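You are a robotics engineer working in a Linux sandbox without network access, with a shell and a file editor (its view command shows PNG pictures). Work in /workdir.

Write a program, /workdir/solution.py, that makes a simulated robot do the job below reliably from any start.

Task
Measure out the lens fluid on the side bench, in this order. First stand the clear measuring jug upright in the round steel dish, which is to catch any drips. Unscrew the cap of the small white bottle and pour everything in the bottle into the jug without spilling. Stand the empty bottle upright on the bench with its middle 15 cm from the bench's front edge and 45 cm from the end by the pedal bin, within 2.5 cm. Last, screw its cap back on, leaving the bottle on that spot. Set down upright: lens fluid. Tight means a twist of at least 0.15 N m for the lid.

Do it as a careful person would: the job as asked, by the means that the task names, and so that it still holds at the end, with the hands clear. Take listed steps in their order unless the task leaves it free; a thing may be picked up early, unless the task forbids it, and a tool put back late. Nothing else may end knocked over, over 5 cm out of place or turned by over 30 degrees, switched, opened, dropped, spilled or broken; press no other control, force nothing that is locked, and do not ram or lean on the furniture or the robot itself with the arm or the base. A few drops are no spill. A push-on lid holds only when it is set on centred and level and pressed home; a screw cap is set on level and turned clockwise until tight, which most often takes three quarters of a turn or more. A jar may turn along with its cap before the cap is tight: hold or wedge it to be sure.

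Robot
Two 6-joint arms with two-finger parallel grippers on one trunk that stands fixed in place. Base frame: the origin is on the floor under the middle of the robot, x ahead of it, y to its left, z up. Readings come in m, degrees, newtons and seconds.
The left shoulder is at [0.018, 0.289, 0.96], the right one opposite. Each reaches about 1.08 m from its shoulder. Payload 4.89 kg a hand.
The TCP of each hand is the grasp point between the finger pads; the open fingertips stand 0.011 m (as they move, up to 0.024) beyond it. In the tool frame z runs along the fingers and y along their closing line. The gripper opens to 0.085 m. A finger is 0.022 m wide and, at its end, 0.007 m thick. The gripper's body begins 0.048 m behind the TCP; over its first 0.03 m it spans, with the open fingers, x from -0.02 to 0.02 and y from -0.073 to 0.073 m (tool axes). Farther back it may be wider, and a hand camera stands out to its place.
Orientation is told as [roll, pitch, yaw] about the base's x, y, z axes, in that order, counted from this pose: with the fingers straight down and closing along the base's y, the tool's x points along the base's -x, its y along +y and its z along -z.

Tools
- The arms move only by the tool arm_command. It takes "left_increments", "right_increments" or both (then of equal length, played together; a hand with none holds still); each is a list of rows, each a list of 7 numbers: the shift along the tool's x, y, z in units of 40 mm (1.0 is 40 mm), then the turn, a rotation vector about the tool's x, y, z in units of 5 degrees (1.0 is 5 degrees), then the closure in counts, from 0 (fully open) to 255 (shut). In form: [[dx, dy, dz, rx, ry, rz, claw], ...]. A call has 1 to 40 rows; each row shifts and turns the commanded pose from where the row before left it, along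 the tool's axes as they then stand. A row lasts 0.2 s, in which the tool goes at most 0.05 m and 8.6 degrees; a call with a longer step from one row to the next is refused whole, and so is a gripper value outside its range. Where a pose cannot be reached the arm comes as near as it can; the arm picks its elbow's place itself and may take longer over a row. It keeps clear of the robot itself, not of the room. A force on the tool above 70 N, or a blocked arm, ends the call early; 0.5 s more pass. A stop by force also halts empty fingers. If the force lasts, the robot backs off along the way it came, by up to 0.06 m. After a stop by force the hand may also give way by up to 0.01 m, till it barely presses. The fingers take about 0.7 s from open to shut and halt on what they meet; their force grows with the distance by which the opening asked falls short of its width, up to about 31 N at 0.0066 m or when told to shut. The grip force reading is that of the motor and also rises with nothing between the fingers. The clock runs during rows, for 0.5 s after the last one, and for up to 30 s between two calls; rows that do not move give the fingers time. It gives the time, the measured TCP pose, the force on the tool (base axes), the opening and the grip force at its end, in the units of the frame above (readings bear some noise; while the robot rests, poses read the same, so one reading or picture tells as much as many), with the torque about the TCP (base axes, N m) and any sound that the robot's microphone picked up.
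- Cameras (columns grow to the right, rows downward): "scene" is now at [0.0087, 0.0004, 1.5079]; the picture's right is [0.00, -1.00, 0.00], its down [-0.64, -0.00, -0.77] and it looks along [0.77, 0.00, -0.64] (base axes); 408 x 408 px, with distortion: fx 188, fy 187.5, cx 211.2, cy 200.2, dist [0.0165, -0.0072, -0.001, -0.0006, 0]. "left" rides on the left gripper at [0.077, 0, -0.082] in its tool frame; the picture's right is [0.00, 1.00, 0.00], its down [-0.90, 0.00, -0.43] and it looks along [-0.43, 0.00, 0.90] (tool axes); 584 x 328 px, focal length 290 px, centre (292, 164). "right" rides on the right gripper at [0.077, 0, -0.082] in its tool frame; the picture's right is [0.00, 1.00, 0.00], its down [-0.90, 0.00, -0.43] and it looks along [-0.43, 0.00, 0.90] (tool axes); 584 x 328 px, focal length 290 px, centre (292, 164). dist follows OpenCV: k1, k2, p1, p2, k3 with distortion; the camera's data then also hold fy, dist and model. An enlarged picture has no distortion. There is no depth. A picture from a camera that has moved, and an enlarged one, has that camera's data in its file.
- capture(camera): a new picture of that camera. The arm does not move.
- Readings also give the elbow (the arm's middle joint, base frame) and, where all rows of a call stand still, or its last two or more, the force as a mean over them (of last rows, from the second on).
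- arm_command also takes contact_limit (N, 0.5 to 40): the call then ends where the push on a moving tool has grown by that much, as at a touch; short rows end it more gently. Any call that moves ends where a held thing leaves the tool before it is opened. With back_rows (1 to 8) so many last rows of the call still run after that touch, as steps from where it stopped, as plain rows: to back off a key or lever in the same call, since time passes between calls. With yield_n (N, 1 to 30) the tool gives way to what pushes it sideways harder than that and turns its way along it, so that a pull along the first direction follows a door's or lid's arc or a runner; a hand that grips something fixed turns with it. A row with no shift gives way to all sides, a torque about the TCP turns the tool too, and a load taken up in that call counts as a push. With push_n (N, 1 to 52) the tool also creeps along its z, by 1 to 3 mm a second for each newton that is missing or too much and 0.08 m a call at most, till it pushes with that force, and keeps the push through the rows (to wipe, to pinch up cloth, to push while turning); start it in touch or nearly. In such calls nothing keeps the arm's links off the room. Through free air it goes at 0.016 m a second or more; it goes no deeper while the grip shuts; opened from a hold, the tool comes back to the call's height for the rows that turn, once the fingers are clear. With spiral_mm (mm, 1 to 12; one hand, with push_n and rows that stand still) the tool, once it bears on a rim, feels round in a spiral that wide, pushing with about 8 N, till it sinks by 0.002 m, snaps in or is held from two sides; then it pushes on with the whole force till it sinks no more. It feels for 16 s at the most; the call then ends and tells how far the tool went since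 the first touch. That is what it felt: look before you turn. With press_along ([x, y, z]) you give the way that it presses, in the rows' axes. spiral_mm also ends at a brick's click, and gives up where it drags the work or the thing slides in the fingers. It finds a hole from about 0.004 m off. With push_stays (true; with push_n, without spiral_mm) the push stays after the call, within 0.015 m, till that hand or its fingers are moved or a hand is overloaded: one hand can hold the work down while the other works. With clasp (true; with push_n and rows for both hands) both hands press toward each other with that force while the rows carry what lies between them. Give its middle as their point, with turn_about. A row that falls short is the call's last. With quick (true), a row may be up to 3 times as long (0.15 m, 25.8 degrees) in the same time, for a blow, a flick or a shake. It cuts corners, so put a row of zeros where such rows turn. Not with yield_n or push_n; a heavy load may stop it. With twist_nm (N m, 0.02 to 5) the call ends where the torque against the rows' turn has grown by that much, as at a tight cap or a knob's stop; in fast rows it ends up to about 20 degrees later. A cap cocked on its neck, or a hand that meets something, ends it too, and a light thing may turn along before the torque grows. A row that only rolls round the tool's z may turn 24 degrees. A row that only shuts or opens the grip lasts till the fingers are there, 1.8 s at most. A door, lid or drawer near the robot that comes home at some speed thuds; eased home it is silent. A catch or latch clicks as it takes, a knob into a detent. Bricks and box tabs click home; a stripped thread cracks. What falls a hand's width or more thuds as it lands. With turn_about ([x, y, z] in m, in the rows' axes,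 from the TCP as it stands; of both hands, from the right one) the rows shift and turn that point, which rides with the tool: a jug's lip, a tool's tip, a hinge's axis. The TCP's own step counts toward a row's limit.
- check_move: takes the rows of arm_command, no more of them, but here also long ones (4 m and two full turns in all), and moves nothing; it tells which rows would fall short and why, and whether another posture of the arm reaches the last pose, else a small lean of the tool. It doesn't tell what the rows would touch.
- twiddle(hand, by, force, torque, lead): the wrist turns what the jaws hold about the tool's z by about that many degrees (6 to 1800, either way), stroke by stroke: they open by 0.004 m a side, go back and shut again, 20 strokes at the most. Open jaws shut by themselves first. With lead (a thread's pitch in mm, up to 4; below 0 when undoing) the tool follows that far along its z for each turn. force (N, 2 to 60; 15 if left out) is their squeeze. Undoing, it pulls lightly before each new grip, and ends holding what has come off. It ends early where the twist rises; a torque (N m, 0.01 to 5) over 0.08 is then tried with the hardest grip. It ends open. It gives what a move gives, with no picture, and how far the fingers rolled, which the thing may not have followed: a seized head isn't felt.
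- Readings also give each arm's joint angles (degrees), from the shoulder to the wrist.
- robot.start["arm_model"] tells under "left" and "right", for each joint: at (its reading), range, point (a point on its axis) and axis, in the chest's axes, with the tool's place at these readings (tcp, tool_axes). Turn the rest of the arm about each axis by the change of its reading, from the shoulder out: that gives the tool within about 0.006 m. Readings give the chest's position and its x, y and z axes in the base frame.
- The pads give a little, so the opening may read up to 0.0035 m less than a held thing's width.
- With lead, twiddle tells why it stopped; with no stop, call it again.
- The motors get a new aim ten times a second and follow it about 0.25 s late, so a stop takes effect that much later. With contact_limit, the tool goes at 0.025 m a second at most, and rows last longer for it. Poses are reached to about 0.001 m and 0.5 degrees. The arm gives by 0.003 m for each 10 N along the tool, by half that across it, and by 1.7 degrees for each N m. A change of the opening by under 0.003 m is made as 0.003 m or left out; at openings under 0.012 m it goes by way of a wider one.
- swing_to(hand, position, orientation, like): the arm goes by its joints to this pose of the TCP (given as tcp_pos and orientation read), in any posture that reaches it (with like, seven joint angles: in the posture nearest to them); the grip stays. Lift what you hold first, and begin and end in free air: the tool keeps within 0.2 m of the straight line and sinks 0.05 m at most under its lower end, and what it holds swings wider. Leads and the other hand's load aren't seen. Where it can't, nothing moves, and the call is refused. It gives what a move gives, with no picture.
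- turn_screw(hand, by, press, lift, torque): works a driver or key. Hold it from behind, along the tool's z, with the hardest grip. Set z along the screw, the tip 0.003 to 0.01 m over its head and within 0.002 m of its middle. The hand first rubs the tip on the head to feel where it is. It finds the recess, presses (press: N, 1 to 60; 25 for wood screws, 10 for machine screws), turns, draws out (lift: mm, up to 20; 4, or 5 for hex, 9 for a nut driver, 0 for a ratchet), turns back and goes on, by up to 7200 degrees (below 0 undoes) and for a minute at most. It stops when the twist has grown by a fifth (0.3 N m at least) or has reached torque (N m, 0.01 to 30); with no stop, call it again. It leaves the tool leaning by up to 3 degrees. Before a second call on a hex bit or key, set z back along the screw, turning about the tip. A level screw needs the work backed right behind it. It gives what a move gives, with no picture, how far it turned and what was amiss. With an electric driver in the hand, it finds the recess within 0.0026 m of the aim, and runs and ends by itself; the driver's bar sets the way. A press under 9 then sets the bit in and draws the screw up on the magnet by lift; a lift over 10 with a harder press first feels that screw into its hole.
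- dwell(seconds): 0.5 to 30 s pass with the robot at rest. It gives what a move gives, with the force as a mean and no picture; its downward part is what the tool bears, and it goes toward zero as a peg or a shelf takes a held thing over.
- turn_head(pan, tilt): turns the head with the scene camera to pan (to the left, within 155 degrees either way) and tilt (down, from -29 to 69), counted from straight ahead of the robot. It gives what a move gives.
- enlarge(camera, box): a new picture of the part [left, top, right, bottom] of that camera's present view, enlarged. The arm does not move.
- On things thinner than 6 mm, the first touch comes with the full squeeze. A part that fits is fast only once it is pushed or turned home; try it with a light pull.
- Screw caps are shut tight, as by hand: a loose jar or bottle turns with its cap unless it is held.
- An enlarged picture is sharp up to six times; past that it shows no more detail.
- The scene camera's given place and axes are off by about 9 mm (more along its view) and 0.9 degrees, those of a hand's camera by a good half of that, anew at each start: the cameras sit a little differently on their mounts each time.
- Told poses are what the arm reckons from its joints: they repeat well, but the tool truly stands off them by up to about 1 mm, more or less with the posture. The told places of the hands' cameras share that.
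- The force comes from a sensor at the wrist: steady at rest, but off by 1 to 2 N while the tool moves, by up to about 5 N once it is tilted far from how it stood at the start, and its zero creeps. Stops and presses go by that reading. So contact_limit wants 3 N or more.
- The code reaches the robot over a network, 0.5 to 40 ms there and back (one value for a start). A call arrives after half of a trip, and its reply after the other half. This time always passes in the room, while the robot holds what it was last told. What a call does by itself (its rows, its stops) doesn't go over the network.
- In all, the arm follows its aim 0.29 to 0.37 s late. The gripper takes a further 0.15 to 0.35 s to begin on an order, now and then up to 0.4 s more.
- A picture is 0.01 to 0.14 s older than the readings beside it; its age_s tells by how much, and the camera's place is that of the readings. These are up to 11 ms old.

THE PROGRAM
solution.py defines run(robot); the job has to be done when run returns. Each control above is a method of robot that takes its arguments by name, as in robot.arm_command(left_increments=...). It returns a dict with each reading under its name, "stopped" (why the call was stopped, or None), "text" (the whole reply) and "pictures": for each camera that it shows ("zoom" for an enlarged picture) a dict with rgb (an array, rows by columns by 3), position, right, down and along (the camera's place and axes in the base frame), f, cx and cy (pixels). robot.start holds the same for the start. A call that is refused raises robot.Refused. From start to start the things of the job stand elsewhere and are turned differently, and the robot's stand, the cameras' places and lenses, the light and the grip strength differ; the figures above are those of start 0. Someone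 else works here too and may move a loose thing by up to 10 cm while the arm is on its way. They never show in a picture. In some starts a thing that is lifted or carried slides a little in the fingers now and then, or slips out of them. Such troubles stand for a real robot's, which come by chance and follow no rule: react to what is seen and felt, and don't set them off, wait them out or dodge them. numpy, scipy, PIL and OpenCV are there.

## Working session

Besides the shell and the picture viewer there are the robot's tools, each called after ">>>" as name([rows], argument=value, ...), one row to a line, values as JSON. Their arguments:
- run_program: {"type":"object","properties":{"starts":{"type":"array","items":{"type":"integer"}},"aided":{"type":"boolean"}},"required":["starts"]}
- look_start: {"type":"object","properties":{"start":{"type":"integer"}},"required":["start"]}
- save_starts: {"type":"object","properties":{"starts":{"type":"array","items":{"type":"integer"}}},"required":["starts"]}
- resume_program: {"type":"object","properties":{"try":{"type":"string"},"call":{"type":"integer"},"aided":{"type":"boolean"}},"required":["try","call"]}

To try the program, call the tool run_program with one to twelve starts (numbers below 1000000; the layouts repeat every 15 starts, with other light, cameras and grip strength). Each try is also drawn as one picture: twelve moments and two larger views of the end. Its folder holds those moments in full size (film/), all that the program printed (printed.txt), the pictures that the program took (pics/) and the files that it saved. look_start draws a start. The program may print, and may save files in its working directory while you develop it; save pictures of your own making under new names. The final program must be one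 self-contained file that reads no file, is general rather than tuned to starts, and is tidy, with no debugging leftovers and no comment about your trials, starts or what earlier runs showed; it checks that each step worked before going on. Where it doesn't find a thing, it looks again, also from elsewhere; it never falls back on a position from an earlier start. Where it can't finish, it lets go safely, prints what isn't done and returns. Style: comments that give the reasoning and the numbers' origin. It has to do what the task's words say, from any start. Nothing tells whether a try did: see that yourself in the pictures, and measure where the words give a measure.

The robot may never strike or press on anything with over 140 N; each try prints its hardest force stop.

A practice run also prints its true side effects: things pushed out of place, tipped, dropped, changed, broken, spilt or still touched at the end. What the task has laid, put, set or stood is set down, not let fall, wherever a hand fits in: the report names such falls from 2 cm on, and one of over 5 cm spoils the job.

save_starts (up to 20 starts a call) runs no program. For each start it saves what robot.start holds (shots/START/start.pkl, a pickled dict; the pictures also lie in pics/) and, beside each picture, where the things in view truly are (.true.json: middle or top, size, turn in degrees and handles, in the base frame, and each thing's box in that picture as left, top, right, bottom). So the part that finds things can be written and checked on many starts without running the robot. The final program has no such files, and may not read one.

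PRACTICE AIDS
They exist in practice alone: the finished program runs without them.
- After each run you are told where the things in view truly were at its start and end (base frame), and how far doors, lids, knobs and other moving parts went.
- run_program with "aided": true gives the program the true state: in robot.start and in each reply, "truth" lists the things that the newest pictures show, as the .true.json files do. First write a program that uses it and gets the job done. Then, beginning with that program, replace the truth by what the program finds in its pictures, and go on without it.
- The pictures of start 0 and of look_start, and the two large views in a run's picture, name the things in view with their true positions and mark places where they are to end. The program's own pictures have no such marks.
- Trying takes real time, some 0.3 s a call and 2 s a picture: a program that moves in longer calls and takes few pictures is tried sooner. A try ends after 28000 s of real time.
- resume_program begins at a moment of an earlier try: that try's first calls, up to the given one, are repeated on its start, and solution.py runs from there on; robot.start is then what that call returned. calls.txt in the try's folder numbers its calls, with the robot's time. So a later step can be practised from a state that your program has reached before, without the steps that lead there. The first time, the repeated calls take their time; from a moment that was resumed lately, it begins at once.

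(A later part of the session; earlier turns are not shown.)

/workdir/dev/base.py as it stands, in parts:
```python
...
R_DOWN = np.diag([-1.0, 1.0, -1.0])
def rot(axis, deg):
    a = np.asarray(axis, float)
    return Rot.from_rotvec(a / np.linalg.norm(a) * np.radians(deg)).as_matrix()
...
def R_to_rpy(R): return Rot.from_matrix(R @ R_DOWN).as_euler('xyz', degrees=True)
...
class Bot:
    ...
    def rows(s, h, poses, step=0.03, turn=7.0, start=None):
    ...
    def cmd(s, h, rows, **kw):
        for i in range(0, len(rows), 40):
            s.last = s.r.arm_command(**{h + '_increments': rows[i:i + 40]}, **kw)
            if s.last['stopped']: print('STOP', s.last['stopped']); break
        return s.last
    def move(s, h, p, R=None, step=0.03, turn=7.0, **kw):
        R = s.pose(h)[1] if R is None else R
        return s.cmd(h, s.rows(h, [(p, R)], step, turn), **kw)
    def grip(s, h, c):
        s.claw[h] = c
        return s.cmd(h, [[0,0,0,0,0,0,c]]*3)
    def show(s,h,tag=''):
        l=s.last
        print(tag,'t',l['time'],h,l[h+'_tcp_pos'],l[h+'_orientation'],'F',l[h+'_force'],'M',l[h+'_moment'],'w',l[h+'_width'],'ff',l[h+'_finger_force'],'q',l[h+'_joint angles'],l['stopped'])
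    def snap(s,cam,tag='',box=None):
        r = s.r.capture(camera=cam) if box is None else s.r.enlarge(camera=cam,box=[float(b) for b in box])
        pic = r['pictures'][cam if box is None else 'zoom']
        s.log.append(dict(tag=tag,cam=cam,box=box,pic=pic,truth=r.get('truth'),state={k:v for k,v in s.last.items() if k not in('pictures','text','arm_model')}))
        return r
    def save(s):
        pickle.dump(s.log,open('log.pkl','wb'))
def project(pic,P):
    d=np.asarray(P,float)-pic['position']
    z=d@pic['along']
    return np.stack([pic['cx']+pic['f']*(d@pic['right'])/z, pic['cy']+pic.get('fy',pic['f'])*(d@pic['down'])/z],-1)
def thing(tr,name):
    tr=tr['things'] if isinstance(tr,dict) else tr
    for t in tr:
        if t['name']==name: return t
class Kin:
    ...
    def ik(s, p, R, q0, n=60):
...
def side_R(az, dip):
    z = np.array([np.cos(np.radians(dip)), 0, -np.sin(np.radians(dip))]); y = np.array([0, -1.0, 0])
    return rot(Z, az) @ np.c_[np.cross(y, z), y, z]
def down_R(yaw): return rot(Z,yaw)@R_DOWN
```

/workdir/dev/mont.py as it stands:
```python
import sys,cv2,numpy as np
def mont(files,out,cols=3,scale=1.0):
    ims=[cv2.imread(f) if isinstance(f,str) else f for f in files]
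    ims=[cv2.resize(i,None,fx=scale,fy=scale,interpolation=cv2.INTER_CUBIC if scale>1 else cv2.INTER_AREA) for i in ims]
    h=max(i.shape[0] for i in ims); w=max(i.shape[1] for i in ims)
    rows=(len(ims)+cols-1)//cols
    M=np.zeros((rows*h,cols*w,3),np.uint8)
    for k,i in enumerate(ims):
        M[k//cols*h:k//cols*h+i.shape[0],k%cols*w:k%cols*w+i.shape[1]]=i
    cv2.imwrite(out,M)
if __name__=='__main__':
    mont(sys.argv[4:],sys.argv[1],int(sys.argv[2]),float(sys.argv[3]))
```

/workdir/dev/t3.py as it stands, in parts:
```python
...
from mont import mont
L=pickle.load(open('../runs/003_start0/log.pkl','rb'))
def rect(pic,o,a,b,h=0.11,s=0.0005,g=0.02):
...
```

View /workdir/v/a.png

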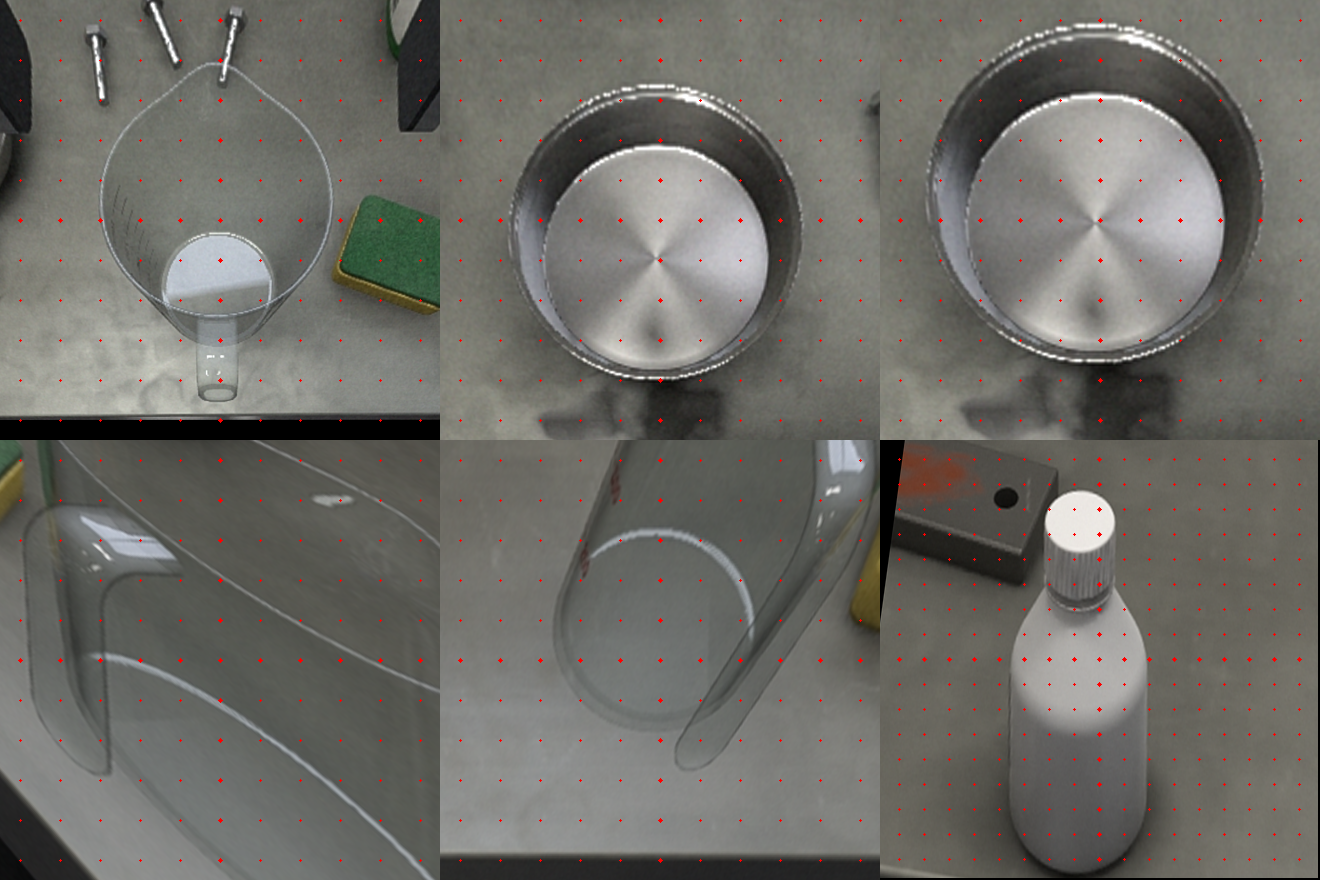

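```bash
cd /workdir; cat > dev/e3.py <<'E'
def U(a): return np.array([np.cos(np.radians(a)),np.sin(np.radians(a)),0])
def run(robot):
    b=Bot(robot)
    try: go(b,robot)
    finally: b.save()
def go(b,robot):
    K=Kin(robot.start,'left'); KR=Kin(robot.start,'right')
    T=robot.start['truth']
    j=thing(T,'measuring jug'); jug=np.array(j['centre'])-0.013*U(j['yaw']); dish=np.array(thing(T,'steel parts dish')['centre']); bot=np.array(thing(T,'lens fluid bottle')['centre'])
    jug[2]=dish[2]=bot[2]=0.85
    a=-130
    R=rot(np.cross(Z,U(a)),2.6)@down_R(a+90)
    g=jug+0.056*U(a)+Z*0.135
    b.claw['right']=140
    b.move('right',g+Z*0.07,R); b.snap('right','pre')
    b.move('right',g,R,step=0.015); b.show('right','down')
    b.grip('right',255); b.show('right','grip')
    b.move('right',g+Z*0.055,R,step=0.01); b.show('right','lift')
    b.last=robot.dwell(seconds=1); b.show('right','dwell')
    print(thing(b.snap('right','lifted')['truth'],'measuring jug'))
    g2=g-jug+dish
    b.move('right',g2+Z*0.055,R,step=0.02); b.show('right','over')
    print(thing(b.snap('right','over')['truth'],'measuring jug'))
    b.move('right',g2-Z*0.005,R,step=0.004,contact_limit=4); b.show('right','set')
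    b.grip('right',170); b.show('right','open')
    b.move('right',g2+Z*0.07,R)
    print(thing(b.snap('right','set')['truth'],'measuring jug'))
    b.move('right',[0.55,-0.3,1.2],R_DOWN)
    R=side_R(-25,15); g=bot+Z*0.045-0.003*U(-25)
    P=g-U(-25)*0.09+Z*0.25
    q=K.ik(P,R,[15,20,0,110,30,-80,0])
    b.last=robot.swing_to(hand='left',position=P.tolist(),orientation=R_to_rpy(R).tolist(),like=q.tolist()); b.show('left','swing')
    b.move('left',g-R[:,2]*0.08,R); b.snap('left','pre')
    b.move('left',g,R,step=0.015); b.show('left','in')
    b.grip('left',255); b.show('left','grip'); b.snap('left','held')
    b.claw['right']=120
    b.move('right',bot+Z*0.19,down_R(110)); b.show('right','above'); b.snap('right','above')
    b.move('right',bot+Z*0.120,down_R(110),step=0.01,contact_limit=5); b.show('right','on'); b.snap('right','on'); b.snap('left','on')
    b.last=robot.twiddle(hand='right',by=-900,force=40,lead=-3); print(b.last['text'])
    print(thing(b.snap('left','tw')['truth'],'lid')); b.snap('right','tw')
E
cat dev/base.py dev/e3.py > solution.py
cat > dev/lv.py <<'E'
import sys,pickle,cv2,glob
sys.path.insert(0,'/workdir/dev')
from mont import mont
d=sorted(glob.glob('/workdir/runs/%s*'%sys.argv[1]))[-1]
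L=pickle.load(open(d+'/log.pkl','rb'))
sel=sys.argv[4:]
ims=[]
for i,e in enumerate(L):
    if sel and not(e['tag'] in sel or str(i) in sel): continue
    im=e['pic']['rgb'][...,::-1].copy()
    if im.shape[0]!=328: im=cv2.resize(im,(328,328),interpolation=cv2.INTER_AREA)
    cv2.putText(im,'%d %s %s'%(i,e['cam'],e['tag']),(4,18),0,0.6,(0,255,255),2); ims.append(im)
mont(ims,'/workdir/v/a.png',int(sys.argv[2]),float(sys.argv[3]))
E
```

```text
(no output)
```

>>> run_program(starts=[0], aided=true)

```text
start 0: the program ran to its end; ended at 83 s after 28 calls; force stops 0; side effects: lens fluid is still touched; lens fluid/cap is still touched; picture: runs/005_start0/film.png
truly, at the start (base frame, m): measuring jug middle [0.685, -0.37, 0.922], turned 180.0 degrees; steel parts dish middle [0.818, -0.135, 0.871], turned -79.0 degrees; lens fluid bottle middle [0.625, 0.095, 0.905], turned 119.0 degrees; side bench top [0.82, -0.2, 0.85], turned -180.0 degrees; lid middle [0.625, 0.095, 0.954], turned 119.0 degrees
truly, at the end (base frame, m): measuring jug middle [0.804, -0.136, 0.936], turned -179.0 degrees; steel parts dish middle [0.818, -0.135, 0.871], turned -79.0 degrees; lens fluid bottle middle [0.625, 0.095, 0.905], turned 119.0 degrees; side bench top [0.82, -0.2, 0.85], turned -180.0 degrees; lid middle [0.625, 0.095, 0.963], turned -169.0 degrees; clamp bar middle [0.75, 0.2, 0.858], turned -100.0 degrees; wire brush middle [0.76, 0.36, 0.87], turned -172.0 degrees; felt wax applicator middle [0.9, 0.02, 0.874], turned -180.0 degrees; cover plate middle [0.98, 0.15, 0.854], turned -90.0 degrees; setting block middle [1.02, -0.1, 0.862], turned -90.0 degrees; sanding block middle [1.0, 0.33, 0.865], turned -160.0 degrees
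 line, as far along as the tool got
set t 17.1 right [0.7825, -0.1772, 1.0007] [2.8, 0.0, -40.0] F [-0.2, 0.3, -0.9] M [-0.02, 0.01, 0.03] w 0.0048 ff 28.7 q [7.8, 36.5, 0.0, 62.7, 101.3, 88.1, 47.9] stopped in row 12 (right hand): the force on the tool changed by as much as was asked; the commanded pose now lies on the row's line, as far along as the tool got
open t 18.8 right [0.7825, -0.1772, 1.0007] [2.8, 0.0, -40.0] F [0.1, 0.3, -0.8] M [-0.04, 0.0, 0.01] w 0.0279 ff 0.1 q [7.8, 36.5, 0.0, 62.7, 101.3, 88.1, 47.9] None
{'name': 'measuring jug', 'centre': [0.804, -0.136, 0.936], 'size': [0.173, 0.12, 0.145], 'yaw': -179.0, 'tilt': 0, 'foot_top_z': [0.864, 1.009], 'handles': [[0.724, -0.136, 0.944]]}
swing t 26.7 left [0.5409, 0.1339, 1.1455] [-0.5, 75.1, 154.5] F [0.9, 4.0, -5.2] M [-0.38, -0.64, -0.55] w 0.0853 ff 0.1 q [10.7, -8.0, 0.0, 109.3, -4.0, -76.2, -3.9] None
in t 30.9 left [0.6222, 0.0964, 0.8946] [1.0, 75.1, 156.1] F [-0.4, 3.8, -5.1] M [-0.36, -0.67, -0.44] w 0.0853 ff 0.1 q [13.9, 23.0, 0.0, 116.6, 34.4, -79.3, -2.6] None
grip t 32.8 left [0.6222, 0.0962, 0.8946] [1.0, 75.1, 156.1] F [0.0, 3.9, -5.3] M [-0.38, -0.68, -0.49] w 0.0527 ff 30.2 q [14.0, 23.0, 0.0, 116.6, 34.4, -79.4, -2.6] None
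above t 36.7 right [0.6252, 0.0939, 1.039] [0.2, 0.0, 110.1] F [0.1, 0.0, 0.2] M [0.02, -0.01, 0.01] w 0.0449 ff 0.0 q [32.2, 37.9, 0.0, 54.2, 91.9, 90.0, -77.9] None
on t 40.2 right [0.6255, 0.0952, 0.9706] [-0.4, 0.1, 110.0] F [-0.2, 0.0, 0.0] M [0.0, -0.03, 0.01] w 0.0449 ff 0.1 q [32.3, 39.1, 0.0, 62.4, 101.8, 90.2, -77.7] None
time: 83.2
left_tcp_pos: [0.6222, 0.0962, 0.8947]
left_orientation: [0.5, 75.3, 155.6]
left_force: [0.0, 4.0, -5.2]
left_moment: [-0.36, -0.66, -0.51]
left_width: 0.0527
left_finger_force: 30.1
left_joint angles: [14.0, 23.0, 0.0, 116.7, 34.7, -79.4, -2.7]
left_elbow: [0.2189, 0.373, 1.3509]
right_tcp_pos: [0.6247, 0.0951, 0.9805]
right_orientation: [-0.2, -0.2, -179.7]
right_force: [0.1, 0.3, -0.5]
right_moment: [-0.05, 0.02, 0.0]
right_width: 0.0275
right_finger_force: 30.9
right_joint angles: [32.2, 38.8, 0.0, 61.2, 100.0, 89.8, -148.1]
right_elbow: [0.282, -0.272, 1.2911]
chest position: [-0.0, 0.0001, 0.9601]
chest axes: [[1.0, 0.0, 0.0], [0.0, 1.0, 0.0], [0.0, 0.0, 1.0]]
head pan, tilt: [0.2, 40.1]
fingers rolled: -431.0
strokes: 4
stopped: it has come off its thread and is still held
{'name': 'lid', 'centre': [0.625, 0.095, 0.963], 'size': [0.028, 0.028, 0.019], 'yaw': -169.0, 'tilt': 0, 'foot_top_z': [0.954, 0.973]}
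```

```bash
cd /workdir; head -9 runs/005_start0/printed.txt | cut -c1-230; tail -8 runs/005_start0/calls.txt; python3 dev/lv.py 005 3 0.8
```

```text
down t 5.0 right [0.6624, -0.4132, 0.9851] [2.4, -0.1, -40.1] F [0.3, 0.2, 0.0] M [-0.02, 0.03, 0.01] w 0.0381 ff 0.0 q [-13.1, 15.8, 0.0, 95.8, 112.8, 87.9, 27.0] None
grip t 7.1 right [0.6624, -0.4128, 0.9856] [3.0, 0.1, -40.0] F [0.4, 1.1, 0.8] M [0.14, 0.02, 0.04] w 0.0048 ff 29.1 q [-13.3, 15.7, 0.0, 95.9, 112.9, 87.3, 26.7] None
lift t 9.0 right [0.6619, -0.413, 1.0401] [2.6, -0.1, -40.1] F [-0.1, 0.6, -1.9] M [-0.15, 0.04, -0.01] w 0.0048 ff 28.9 q [-13.1, 13.4, 0.0, 90.4, 105.1, 87.8, 27.0] None
dwell t 10.5 right [0.6619, -0.413, 1.04] [2.6, -0.1, -40.1] F [-0.3, 0.9, -2.2] M [-0.19, 0.0, -0.01] w 0.0048 ff 28.9 q [-13.1, 13.4, 0.0, 90.4, 105.1, 87.8, 27.0] None
{'name': 'measuring jug', 'centre': [0.683, -0.371, 0.976], 'size': [0.173, 0.12, 0.145], 'yaw': -179.0, 'tilt': 2, 'foot_top_z': [0.901, 1.051], 'handles': [[0.603, -0.372, 0.984]]}
over t 14.0 right [0.7817, -0.1764, 1.0385] [2.4, 0.0, -40.0] F [0.1, -0.8, -2.0] M [0.06, 0.02, 0.0] w 0.0048 ff 28.7 q [8.0, 36.0, 0.0, 57.9, 95.7, 88.4, 48.1] None
{'name': 'measuring jug', 'centre': [0.803, -0.135, 0.975], 'size': [0.173, 0.12, 0.145], 'yaw': -179.0, 'tilt': 2, 'foot_top_z': [0.899, 1.05], 'handles': [[0.722, -0.136, 0.983]]}
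STOP stopped in row 12 (right hand): the force on the tool changed by as much as was asked; the commanded pose now lies on the row's line, as far along as the tool got
set t 17.1 right [0.7825, -0.1772, 1.0007] [2.8, 0.0, -40.0] F [-0.2, 0.3, -0.9] M [-0.02, 0.01, 0.03] w 0.0048 ff 28.7 q [7.8, 36.5, 0.0, 62.7, 101.3, 88.1, 47.9] stopped in row 12 (right hand): the force on the tool changed by a
21 36.7 s arm_command
22 36.7 s capture
23 40.2 s arm_command
24 40.2 s capture
25 40.3 s capture
26 83.2 s twiddle
27 83.2 s capture
28 83.2 s capture
```

View /workdir/v/a.png

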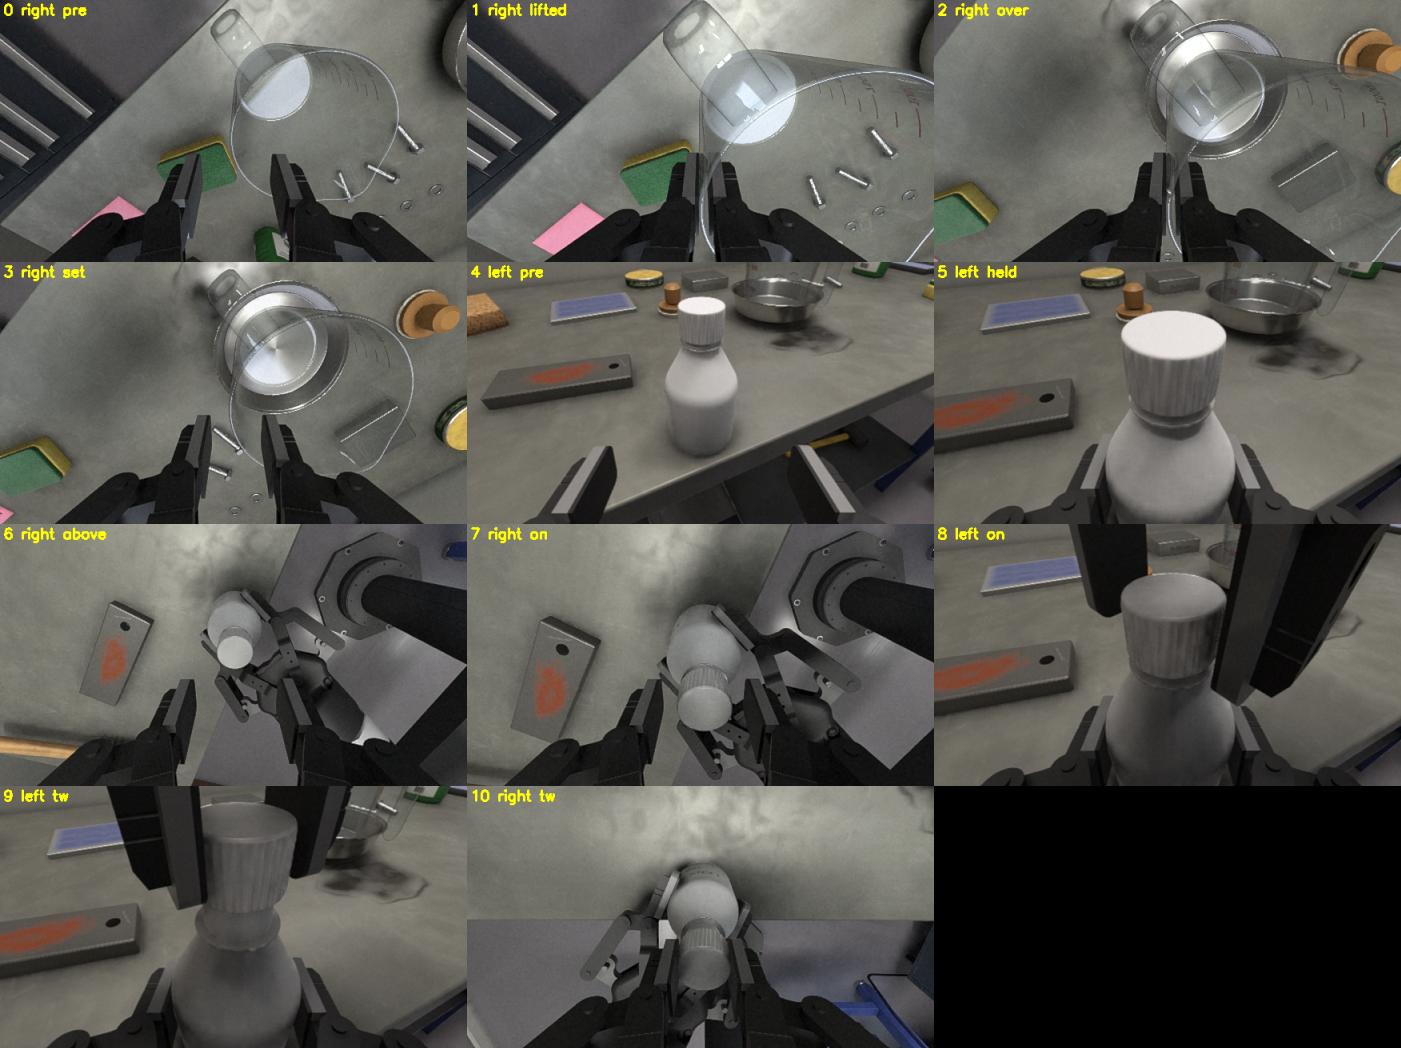

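```bash
cd /workdir; cat > dev/e4.py <<'E'
def U(a): return np.array([np.cos(np.radians(a)),np.sin(np.radians(a)),0])
def run(robot):
    b=Bot(robot)
    try: go(b,robot)
    finally: b.save()
def go(b,robot):
    b.last=robot.dwell(seconds=0.5)
    b.claw={'left':255,'right':255}
    p,Rr=b.pose('right')
    b.move('right',p+Z*0.02,Rr,step=0.005); b.snap('left','capup')
    b.move('right',p+Z*0.08,Rr,step=0.02); b.snap('right','capup'); b.snap('left','open')
    b.move('right',[0.55,-0.3,1.2],down_R(120))
    g,R0=b.pose('left')
    b.move('left',g+Z*0.03,R0,step=0.01); b.last=robot.dwell(seconds=1); b.show('left','lifted')
    R0=side_R(-25,15); mouth=R0.T@(0.003*U(-25)+Z*0.065)
    J=np.array([0.817,-0.136,1.009]); d=U(-80)
    def pose(th):
        R=rot(np.cross(Z,d),th)@R0
        h=np.interp(th,[0,40,70,90,120,150],[0.125,0.08,0.05,0.04,0.05,0.07])
        o=np.interp(th,[0,40,90,150],[0.05,0.02,0.015,0.005])
        return J+Z*h-d*o-R@mouth,R
    p,R=pose(0)
    b.move('left',[g[0],g[1],p[2]],R0,step=0.02); b.move('left',p,R,step=0.02)
    last=0
    for th in (40,55,65,75,85,95,105,120,135,150):
        b.cmd('left',b.rows('left',[pose(t) for t in np.linspace(last,th,int((th-last)/2.5)+1)[1:]])); last=th
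        b.show('left',th); r=b.snap('left','p%d'%th)
        print([t for t in r['truth'] if t['name'] in('lens fluid bottle',)])
    b.last=robot.dwell(seconds=3); print(b.last['text']); b.snap('left','end')
    b.cmd('left',b.rows('left',[pose(t) for t in np.linspace(150,0,26)[1:]]))
    G=np.array([0.74,0,0.895])-0.003*U(-25)
    b.move('left',G+Z*0.17,R0); b.move('left',G+Z*0.015,R0); b.last=robot.dwell(seconds=1); b.show('left','empty')
    b.move('left',G-Z*0.005,R0,step=0.002,contact_limit=4); b.show('left','set')
    b.snap('left','set')
    u,v=project(robot.capture(camera='scene')['pictures']['scene'],J-Z*0.08); b.snap('scene','jug',[u-30,v-30,u+30,v+30])
E
cat dev/base.py dev/e4.py > solution.py
```

```text
(no output)
```

>>> resume_program(try="runs/005_start0", call=26, aided=true)

```text
start 0: the program ran to its end; ended at 129 s after 41 calls; force stops 0; side effects: lens fluid is still touched; lens fluid/cap is still touched; picture: runs/006_start0/film.png
truly, at the start (base frame, m): measuring jug middle [0.685, -0.37, 0.922], turned 180.0 degrees; steel parts dish middle [0.818, -0.135, 0.871], turned -79.0 degrees; lens fluid bottle middle [0.625, 0.095, 0.905], turned 119.0 degrees; side bench top [0.82, -0.2, 0.85], turned -180.0 degrees; lid middle [0.625, 0.095, 0.954], turned 119.0 degrees
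truly, at the end (base frame, m): measuring jug middle [0.807, -0.146, 0.936], turned -180.0 degrees; steel parts dish middle [0.818, -0.135, 0.871], turned -79.0 degrees; lens fluid bottle middle [0.74, 0.001, 0.905], turned 119.0 degrees; side bench top [0.82, -0.2, 0.85], turned -180.0 degrees; lid middle [0.55, -0.301, 1.183], turned 131.0 degrees; felt wax applicator middle [0.9, 0.02, 0.874], turned -180.0 degrees; clamp bar middle [0.75, 0.2, 0.858], turned -100.0 degrees; cover plate middle [0.98, 0.15, 0.854], turned -90.0 degrees; setting block middle [1.02, -0.1, 0.862], turned -90.0 degrees; bolt middle [0.885, -0.27, 0.859], turned -175.0 degrees; wire brush middle [0.76, 0.36, 0.87], turned -172.0 degrees; tin of guard wax middle [1.1, 0.02, 0.86], turned -180.0 degrees; bolt middle [0.915, -0.325, 0.859], turned -158.0 degrees; washer middle [1.02, -0.27, 0.851], turned -180.0 degrees; bolt middle [0.9, -0.38, 0.859], turned 166.0 degrees; sanding block middle [1.0, 0.33, 0.865], turned -160.0 degrees
], 'yaw': 128.0, 'tilt': 49, 'foot_top_z': [0.98, 1.105]}]
120 t 112.5 left [0.7932, -0.0604, 1.0363] [-48.5, 30.8, 112.2] F [0.1, 1.4, -3.4] M [-0.08, -0.34, -0.2] w 0.0527 ff 30.1 q [30.7, 68.5, 0.0, 1.2, -58.6, -113.1, -34.3] None
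[{'name': 'lens fluid bottle', 'centre': [0.797, -0.069, 1.042], 'size': [0.054, 0.054, 0.11], 'yaw': 129.0, 'tilt': 50, 'foot_top_z': [0.98, 1.104]}]
135 t 113.6 left [0.793, -0.0597, 1.0365] [-49.0, 30.2, 111.9] F [-0.6, 1.9, -2.5] M [-0.11, -0.34, -0.26] w 0.0527 ff 29.5 q [30.8, 68.3, 0.0, 1.6, -58.4, -113.6, -34.9] None
[{'name': 'lens fluid bottle', 'centre': [0.797, -0.068, 1.042], 'size': [0.054, 0.054, 0.11], 'yaw': 129.0, 'tilt': 51, 'foot_top_z': [0.98, 1.104]}]
150 t 114.6 left [0.7916, -0.0598, 1.0363] [-49.2, 29.7, 111.7] F [-0.3, 1.0, -3.0] M [-0.05, -0.32, -0.16] w 0.0527 ff 30.3 q [30.9, 68.5, 0.0, 1.1, -58.7, -114.0, -35.2] None
[{'name': 'lens fluid bottle', 'centre': [0.795, -0.068, 1.042], 'size': [0.054, 0.054, 0.11], 'yaw': 129.0, 'tilt': 52, 'foot_top_z': [0.98, 1.103]}]
time: 118.2
left_tcp_pos: [0.7917, -0.0598, 1.0364]
left_orientation: [-49.3, 29.7, 111.7]
left_force: [0.3, 1.1, -3.6]
left_mean force: [-0.03, 1.11, -3.48]
left_moment: [-0.05, -0.33, -0.17]
left_width: 0.0527
left_finger_force: 30.2
left_joint angles: [30.9, 68.5, 0.0, 1.2, -58.7, -114.0, -35.2]
left_elbow: [0.396, 0.2108, 1.1161]
right_tcp_pos: [0.5506, -0.3003, 1.2007]
right_orientation: [-0.2, -0.1, 120.0]
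right_force: [0.3, 0.1, 0.1]
right_mean force: [0.01, 0.06, -0.16]
right_moment: [0.0, 0.03, 0.0]
right_width: 0.0275
right_finger_force: 30.5
right_joint angles: [-1.8, -0.3, 0.0, 81.8, 81.7, 89.8, -121.8]
right_elbow: [0.0581, -0.413, 1.3851]
chest position: [-0.0, 0.0001, 0.9601]
chest axes: [[1.0, 0.0, 0.0], [0.0, 1.0, 0.0], [0.0, 0.0, 1.0]]
head pan, tilt: [0.2, 40.1]
empty t 125.9 left [0.7369, 0.0012, 0.9096] [-0.2, 75.0, 154.9] F [0.2, 3.7, -5.4] M [-0.3, -0.58, -0.47] w 0.0527 ff 29.7 q [20.8, 37.2, 0.0, 88.8, 21.0, -86.0, -1.1] None
STOP stopped in row 10 (left hand): the force on the tool changed by as much as was asked; the commanded pose now lies on the row's line, as far along as the tool got
set t 128.6 left [0.7372, 0.0018, 0.8944] [0.0, 75.1, 155.0] F [0.5, 3.1, -3.6] M [-0.32, -0.59, -0.42] w 0.0527 ff 29.6 q [20.7, 38.4, 0.0, 89.4, 22.8, -85.9, -1.1] stopped in row 10 (left hand): the force on the tool changed by as much as was asked; the commanded pose now lies on the row's line, as far along as the tool got
```

```bash
cd /workdir; cat > dev/e4.py <<'E'
def U(a): return np.array([np.cos(np.radians(a)),np.sin(np.radians(a)),0])
def run(robot):
    b=Bot(robot)
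    try: go(b,robot)
    finally: b.save()
def go(b,robot):
    b.last=robot.dwell(seconds=0.5)
    b.claw={'left':255,'right':255}
    p,Rr=b.pose('right')
    b.move('right',p+Z*0.02,Rr,step=0.005); b.snap('left','capup')
    b.move('right',p+Z*0.08,Rr,step=0.02); b.snap('right','capup'); b.snap('left','open')
    b.move('right',[0.55,-0.4,1.2],down_R(120))
    g,R0=b.pose('left')
    b.move('left',g+Z*0.03,R0,step=0.01); b.last=robot.dwell(seconds=1); print('full',b.last['left_mean force'])
    R0=side_R(-25,15); mouth=R0.T@(0.003*U(-25)+Z*0.065)
    J=np.array([0.817,-0.136,1.009]); d=U(-115)
    def pose(th):
        R=rot(np.cross(Z,d),th)@R0
        h=np.interp(th,[0,40,70,90,120,150],[0.125,0.10,0.065,0.05,0.045,0.06])
        o=np.interp(th,[0,40,90,150],[0.05,0.02,0.015,0.005])
        return J+Z*h-d*o-0.015*U(-25)-R@mouth,R
    p,R=pose(0)
    u,v=project(robot.capture(camera='scene')['pictures']['scene'],J-Z*0.03); bx=[u-32,v-32,u+32,v+32]
    b.move('left',[g[0],g[1],p[2]],R0,step=0.02); b.move('left',p,R,step=0.02)
    last=0
    for th in (40,55,65,75,85,95,105,120,135,150):
        b.cmd('left',b.rows('left',[pose(t) for t in np.linspace(last,th,int((th-last)/2.5)+1)[1:]])); last=th
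        b.show('left',th); 
        if th>40: r=b.snap('left','p%d'%th); b.snap('scene','s%d'%th,bx)
    b.last=robot.dwell(seconds=3); b.snap('left','end')
    b.cmd('left',b.rows('left',[pose(t) for t in np.linspace(150,0,26)[1:]]))
    G=np.array([0.74,0,0.895])-0.003*U(-25)
    b.move('left',G+Z*0.17,R0); b.move('left',G+Z*0.015,R0); b.last=robot.dwell(seconds=1); print('empty',b.last['left_mean force'])
    b.move('left',G-Z*0.005,R0,step=0.002,contact_limit=4); b.show('left','set')
    b.snap('left','set')
    b.snap('scene','jug',bx)
E
cat dev/base.py dev/e4.py > solution.py
```

```text
(no output)
```

>>> resume_program(try="runs/005_start0", call=26, aided=true)

```text
start 0: the program ran to its end; ended at 137 s after 49 calls; force stops 0; side effects: lens fluid is still touched; lens fluid/cap is still touched; picture: runs/007_start0/film.png
truly, at the start (base frame, m): measuring jug middle [0.685, -0.37, 0.922], turned 180.0 degrees; steel parts dish middle [0.818, -0.135, 0.871], turned -79.0 degrees; lens fluid bottle middle [0.625, 0.095, 0.905], turned 119.0 degrees; side bench top [0.82, -0.2, 0.85], turned -180.0 degrees; lid middle [0.625, 0.095, 0.954], turned 119.0 degrees
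truly, at the end (base frame, m): measuring jug middle [0.797, -0.139, 0.936], turned 168.0 degrees; steel parts dish middle [0.81, -0.134, 0.871], turned -92.0 degrees; lens fluid bottle middle [0.741, 0.0, 0.905], turned 119.0 degrees; side bench top [0.82, -0.2, 0.85], turned -180.0 degrees; lid middle [0.55, -0.401, 1.182], turned 131.0 degrees; felt wax applicator middle [0.9, 0.02, 0.874], turned -180.0 degrees; clamp bar middle [0.75, 0.2, 0.858], turned -100.0 degrees; cover plate middle [0.98, 0.15, 0.854], turned -90.0 degrees; setting block middle [1.02, -0.1, 0.862], turned -90.0 degrees; bolt middle [0.885, -0.27, 0.859], turned -175.0 degrees; tin of guard wax middle [1.1, 0.02, 0.86], turned -180.0 degrees; bolt middle [0.915, -0.325, 0.859], turned -158.0 degrees; sponge middle [0.72, -0.52, 0.866]; washer middle [1.02, -0.27, 0.851], turned -180.0 degrees; degreaser spray trigger middle [0.889, -0.54, 1.03], turned to -0.0 degrees (shut 0.0, open 20.0); bolt middle [0.9, -0.38, 0.859], turned 166.0 degrees
truly, parts that move: degreaser spray trigger turns from 0 (shut) to 20 (open) degrees: -0 at the start, -0 to -0 on the way, -0 at the end
full [-0.21, 4.11, -6.17]
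40 t 104.3 left [0.8267, -0.0727, 1.0595] [-72.7, 47.8, 87.5] F [-0.4, 4.1, -6.1] M [-0.24, -0.72, -0.55] w 0.0527 ff 30.1 q [27.3, 46.2, 0.0, 51.0, -4.6, -101.6, -38.5] None
55 t 106.2 left [0.8319, -0.0628, 1.0543] [-79.7, 33.4, 83.1] F [0.0, 3.6, -5.2] M [-0.11, -0.61, -0.5] w 0.0527 ff 30.3 q [27.5, 45.9, 0.0, 53.8, 0.9, -104.7, -53.9] None
65 t 107.7 left [0.8315, -0.0598, 1.0553] [-82.8, 24.5, 81.5] F [-2.0, 4.1, 1.1] M [-0.25, -0.37, -0.62] w 0.0527 ff 29.9 q [27.6, 45.4, 0.0, 55.8, 4.4, -106.0, -63.5] None
75 t 109.3 left [0.8325, -0.0559, 1.0592] [-85.1, 14.9, 80.8] F [-4.0, 5.3, 13.6] M [-0.31, 0.49, -0.76] w 0.0527 ff 29.6 q [27.7, 45.0, 0.0, 57.0, 7.0, -107.2, -73.5] None
85 t 110.8 left [0.8344, -0.0544, 1.0633] [-88.2, 4.8, 80.0] F [-6.3, 8.7, 23.6] M [-0.06, 0.93, -0.88] w 0.0527 ff 29.2 q [27.6, 44.6, 0.0, 59.0, 11.7, -107.4, -84.6] None
95 t 112.3 left [0.8344, -0.0554, 1.0659] [-91.3, -5.6, 80.2] F [-6.2, 12.6, 28.2] M [0.48, 0.97, -1.05] w 0.0527 ff 29.9 q [27.8, 44.4, 0.0, 61.0, 16.6, -107.8, -96.0] None
105 t 113.9 left [0.8338, -0.0611, 1.0681] [-94.8, -14.9, 80.7] F [-2.8, 10.7, 15.1] M [0.57, 0.14, -1.0] w 0.0527 ff 28.7 q [28.0, 44.3, 0.0, 63.0, 22.1, -107.4, -106.4] None
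120 t 115.8 left [0.8295, -0.0703, 1.075] [-99.5, -28.3, 82.8] F [0.4, 5.7, -5.4] M [0.07, -0.77, -0.82] w 0.0527 ff 29.0 q [28.4, 43.9, 0.0, 65.0, 27.6, -106.5, -121.2] None
135 t 117.7 left [0.8234, -0.0795, 1.1076] [-104.3, -42.9, 85.3] F [0.2, 5.2, -5.1] M [0.07, -0.71, -0.74] w 0.0527 ff 28.0 q [28.4, 41.9, 0.0, 64.9, 27.6, -103.6, -136.3] None
150 t 119.7 left [0.8166, -0.0948, 1.1252] [-114.7, -57.1, 94.0] F [1.0, 6.0, -5.0] M [0.1, -0.7, -0.83] w 0.0527 ff 29.3 q [28.8, 41.4, 0.0, 65.1, 29.9, -101.4, -152.2] None
empty [0.16, 3.54, -5.16]
STOP stopped in row 11 (left hand): the force on the tool changed by as much as was asked; the commanded pose now lies on the row's line, as far along as the tool got
set t 136.7 left [0.7376, 0.0008, 0.8942] [0.4, 75.1, 155.4] F [0.7, 3.3, -3.8] M [-0.31, -0.59, -0.43] w 0.0527 ff 28.9 q [20.8, 38.5, 0.0, 89.2, 22.7, -85.9, -1.0] stopped in row 11 (left hand): the force on the tool changed by as much as was asked; the commanded pose now lies on the row's line, as far along as the tool got
```

```bash
cd /workdir; head -1 runs/007_start0/printed.txt; python3 dev/lv.py 007 5 0.9 s55 s65 s75 s85 s95 s105 s120 s135 s150 jug; mv v/a.png v/b.png;  python3 dev/lv.py 007 4 0.65 capup open p55 p65 p75 p85 p95 p105 p120 p150 set
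```

```text
full [-0.21, 4.11, -6.17]
```

View /workdir/v/a.png

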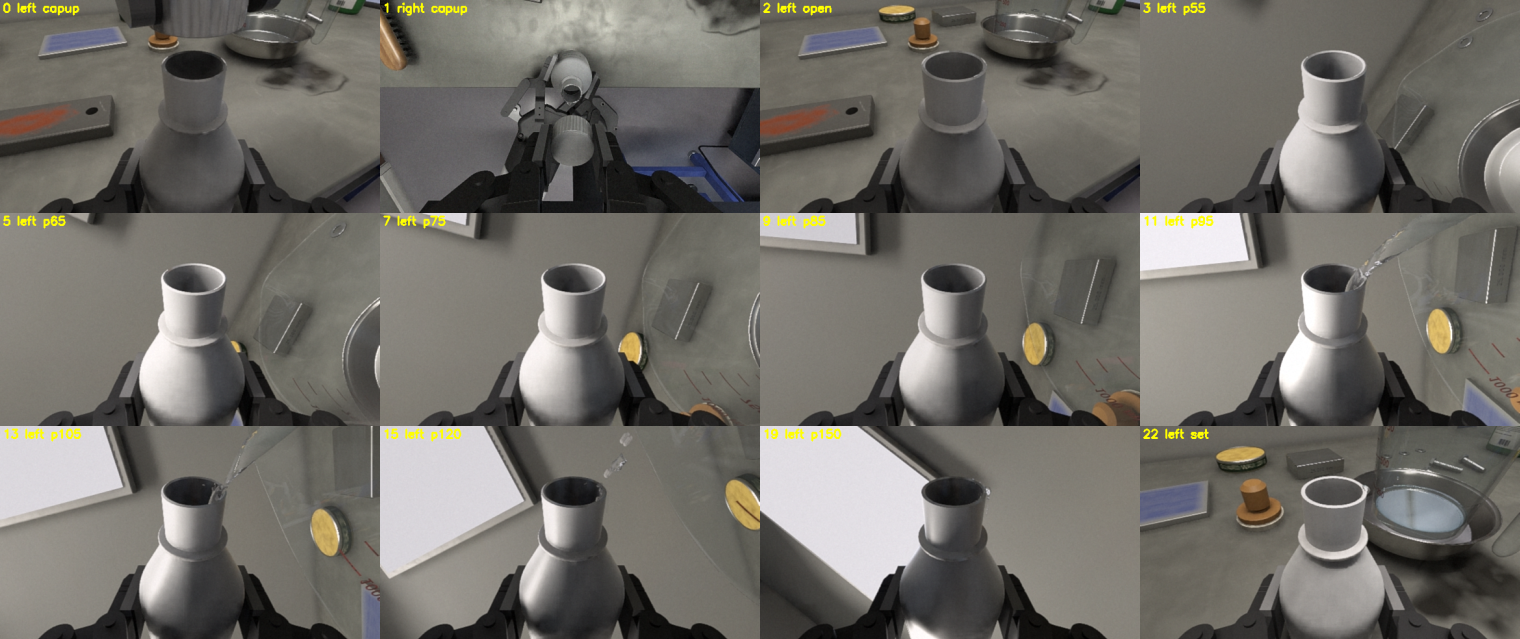

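View /workdir/v/b.png

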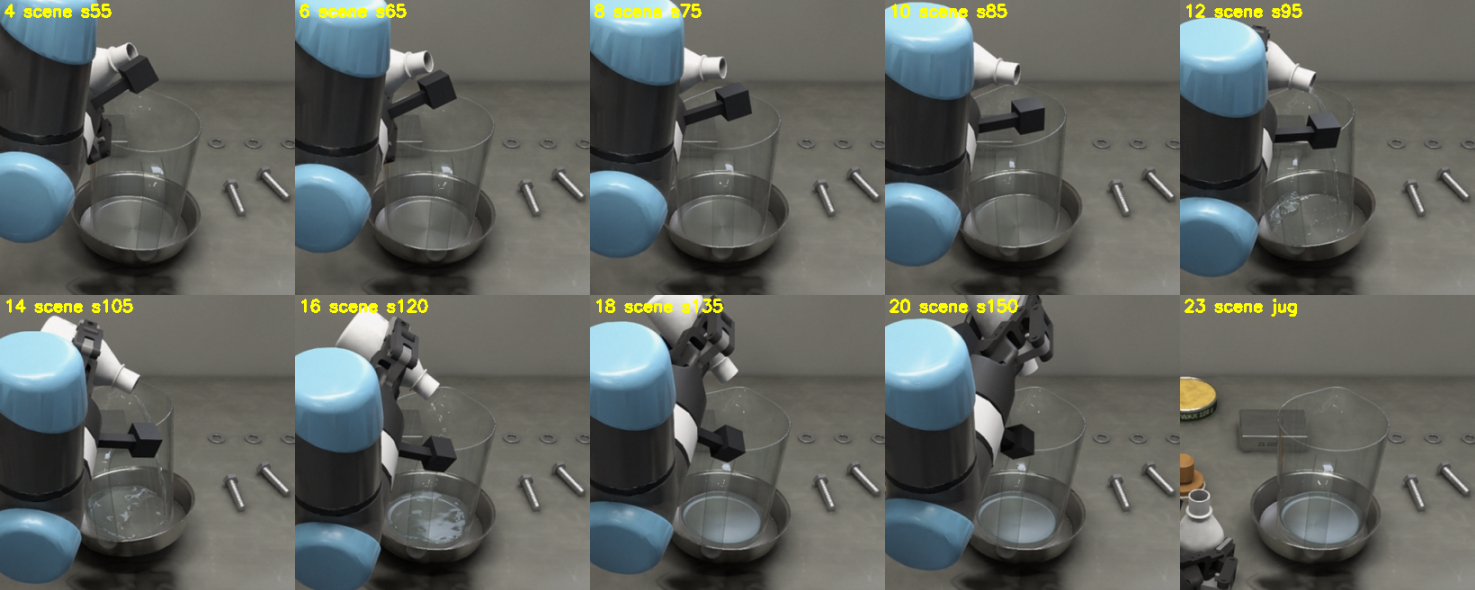

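```bash
cd /workdir; tail -3 runs/007_start0/calls.txt; cat > dev/e5.py <<'E'
def U(a): return np.array([np.cos(np.radians(a)),np.sin(np.radians(a)),0])
def run(robot):
    b=Bot(robot)
    try: go(b,robot)
    finally: b.save()
def go(b,robot):
    b.last=robot.dwell(seconds=0.5)
    b.claw={'left':255,'right':255}
    g,_=b.pose('left'); bot=g+0.003*U(-25); bot[2]=0.85
    R=down_R(150)
    b.move('right',bot+Z*0.25,R); b.move('right',bot+Z*0.145,R); b.move('right',bot+Z*0.145,R); b.show('right'); b.snap('left','over'); b.snap('right','over')
    b.move('right',bot+Z*0.115,R,step=0.002,contact_limit=4); b.show('right','touch')
    print(thing(b.snap('left','touch')['truth'],'lid'))
    b.last=robot.twiddle(hand='right',by=900,force=30,lead=3,torque=0.3); b.show('right','tw'); b.show('left'); print(b.last['text'].split('tilt')[-1]); print(list(b.last)[-8:])
    r=b.snap('left','tw'); print(thing(r['truth'],'lid'),thing(r['truth'],'lens fluid bottle'))
    b.grip('right',255); b.show('right')
    for i in range(3):
        b.cmd('right',[[0,0,0,0,0,0.2,255]]*3,twist_nm=0.3); b.show('right'); print(b.last['left_moment'],thing(b.last['truth'],'lid'))
E
cat dev/base.py dev/e5.py > solution.py
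```

```text
73 136.7 s arm_command
74 136.7 s capture
75 136.7 s enlarge
```

>>> resume_program(try="runs/007_start0", call=73, aided=true)

```text
start 0: the program ran to its end; ended at 193 s after 14 calls; force stops 0; side effects: lens fluid is still touched; lens fluid/cap is still touched; picture: runs/008_start0/film.png
truly, at the start (base frame, m): measuring jug middle [0.685, -0.37, 0.922], turned 180.0 degrees; steel parts dish middle [0.818, -0.135, 0.871], turned -79.0 degrees; lens fluid bottle middle [0.625, 0.095, 0.905], turned 119.0 degrees; side bench top [0.82, -0.2, 0.85], turned -180.0 degrees; lid middle [0.625, 0.095, 0.954], turned 119.0 degrees
truly, at the end (base frame, m): measuring jug middle [0.797, -0.139, 0.936], turned 168.0 degrees; steel parts dish middle [0.81, -0.134, 0.871], turned -92.0 degrees; lens fluid bottle middle [0.739, 0.0, 0.905], turned 109.0 degrees; side bench top [0.82, -0.2, 0.85], turned -180.0 degrees; lid middle [0.739, 0.0, 0.954], turned -40.0 degrees; felt wax applicator middle [0.9, 0.02, 0.874], turned -180.0 degrees; clamp bar middle [0.75, 0.2, 0.858], turned -100.0 degrees; cover plate middle [0.98, 0.15, 0.854], turned -90.0 degrees; setting block middle [1.02, -0.1, 0.862], turned -90.0 degrees; bolt middle [0.885, -0.27, 0.859], turned -175.0 degrees; tin of guard wax middle [1.1, 0.02, 0.86], turned -180.0 degrees; bolt middle [0.915, -0.325, 0.859], turned -158.0 degrees; bolt middle [0.9, -0.38, 0.859], turned 166.0 degrees; sanding block middle [1.0, 0.33, 0.865], turned -160.0 degrees
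d for
 t 187.8 left [0.7378, 0.0007, 0.8946] [0.3, 75.1, 155.3] F [0.3, 3.4, -5.1] M [-0.33, -0.64, -0.44] w 0.0517 ff 30.9 q [20.8, 38.5, 0.0, 89.1, 22.6, -86.0, -1.0] the twist at the wrist rose to the torque asked for
: [0.2, 40.1]
fingers rolled: 537.0
strokes: 5
stopped: the twist at the wrist rose to the torque asked for
['right_elbow', 'chest position', 'chest axes', 'head pan, tilt', 'fingers rolled', 'strokes', 'truth', 'pictures']
{'name': 'lid', 'centre': [0.74, 0.0, 0.954], 'size': [0.028, 0.028, 0.019], 'yaw': -39.0, 'tilt': 0, 'foot_top_z': [0.944, 0.964]} {'name': 'lens fluid bottle', 'centre': [0.74, 0.0, 0.905], 'size': [0.054, 0.054, 0.11], 'yaw': 110.0, 'tilt': 0, 'foot_top_z': [0.85, 0.96]}
 t 189.6 right [0.7415, 0.0008, 0.98] [-0.4, 0.4, -4.0] F [0.7, -0.1, 0.0] M [0.04, 0.08, 0.0] w 0.0275 ff 30.9 q [22.1, 45.2, 0.0, 50.2, 94.9, 90.2, 26.1] None
STOP stopped in row 3 (right hand): the torque grew by the amount asked; the commanded pose is now the measured one
 t 190.7 right [0.7413, 0.0006, 0.9801] [-0.4, 0.4, -4.9] F [0.1, -0.7, 0.1] M [0.08, 0.02, 0.06] w 0.0275 ff 31.0 q [22.1, 45.2, 0.0, 50.2, 94.8, 90.2, 27.1] stopped in row 3 (right hand): the torque grew by the amount asked; the commanded pose is now the measured one
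[-0.37, -0.66, -0.59] {'name': 'lid', 'centre': [0.74, 0.0, 0.954], 'size': [0.028, 0.028, 0.019], 'yaw': -40.0, 'tilt': 0, 'foot_top_z': [0.945, 0.964]}
STOP stopped in row 3 (right hand): the torque grew by the amount asked; the commanded pose is now the measured one
 t 191.9 right [0.7412, 0.0005, 0.98] [-0.5, 0.4, -5.3] F [0.1, -0.7, 0.7] M [0.06, 0.03, 0.24] w 0.0275 ff 30.8 q [22.1, 45.2, 0.0, 50.2, 94.8, 90.2, 27.4] stopped in row 3 (right hand): the torque grew by the amount asked; the commanded pose is now the measured one
[-0.39, -0.66, -0.73] {'name': 'lid', 'centre': [0.74, 0.0, 0.954], 'size': [0.028, 0.028, 0.019], 'yaw': -40.0, 'tilt': 0, 'foot_top_z': [0.944, 0.964]}
STOP stopped in row 3 (right hand): the torque grew by the amount asked; the commanded pose is now the measured one
 t 193.1 right [0.7411, 0.0003, 0.9801] [-0.5, 0.4, -6.2] F [0.5, -0.8, 0.4] M [0.08, 0.04, 0.04] w 0.0275 ff 30.8 q [22.1, 45.2, 0.0, 50.1, 94.7, 90.3, 28.3] stopped in row 3 (right hand): the torque grew by the amount asked; the commanded pose is now the measured one
[-0.36, -0.64, -0.52] {'name': 'lid', 'centre': [0.739, 0.0, 0.954], 'size': [0.028, 0.028, 0.019], 'yaw': -40.0, 'tilt': 0, 'foot_top_z': [0.945, 0.964]}
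```

```bash
cd /workdir; python3 dev/lv.py 008 4 0.65
```

```text
(no output)
```

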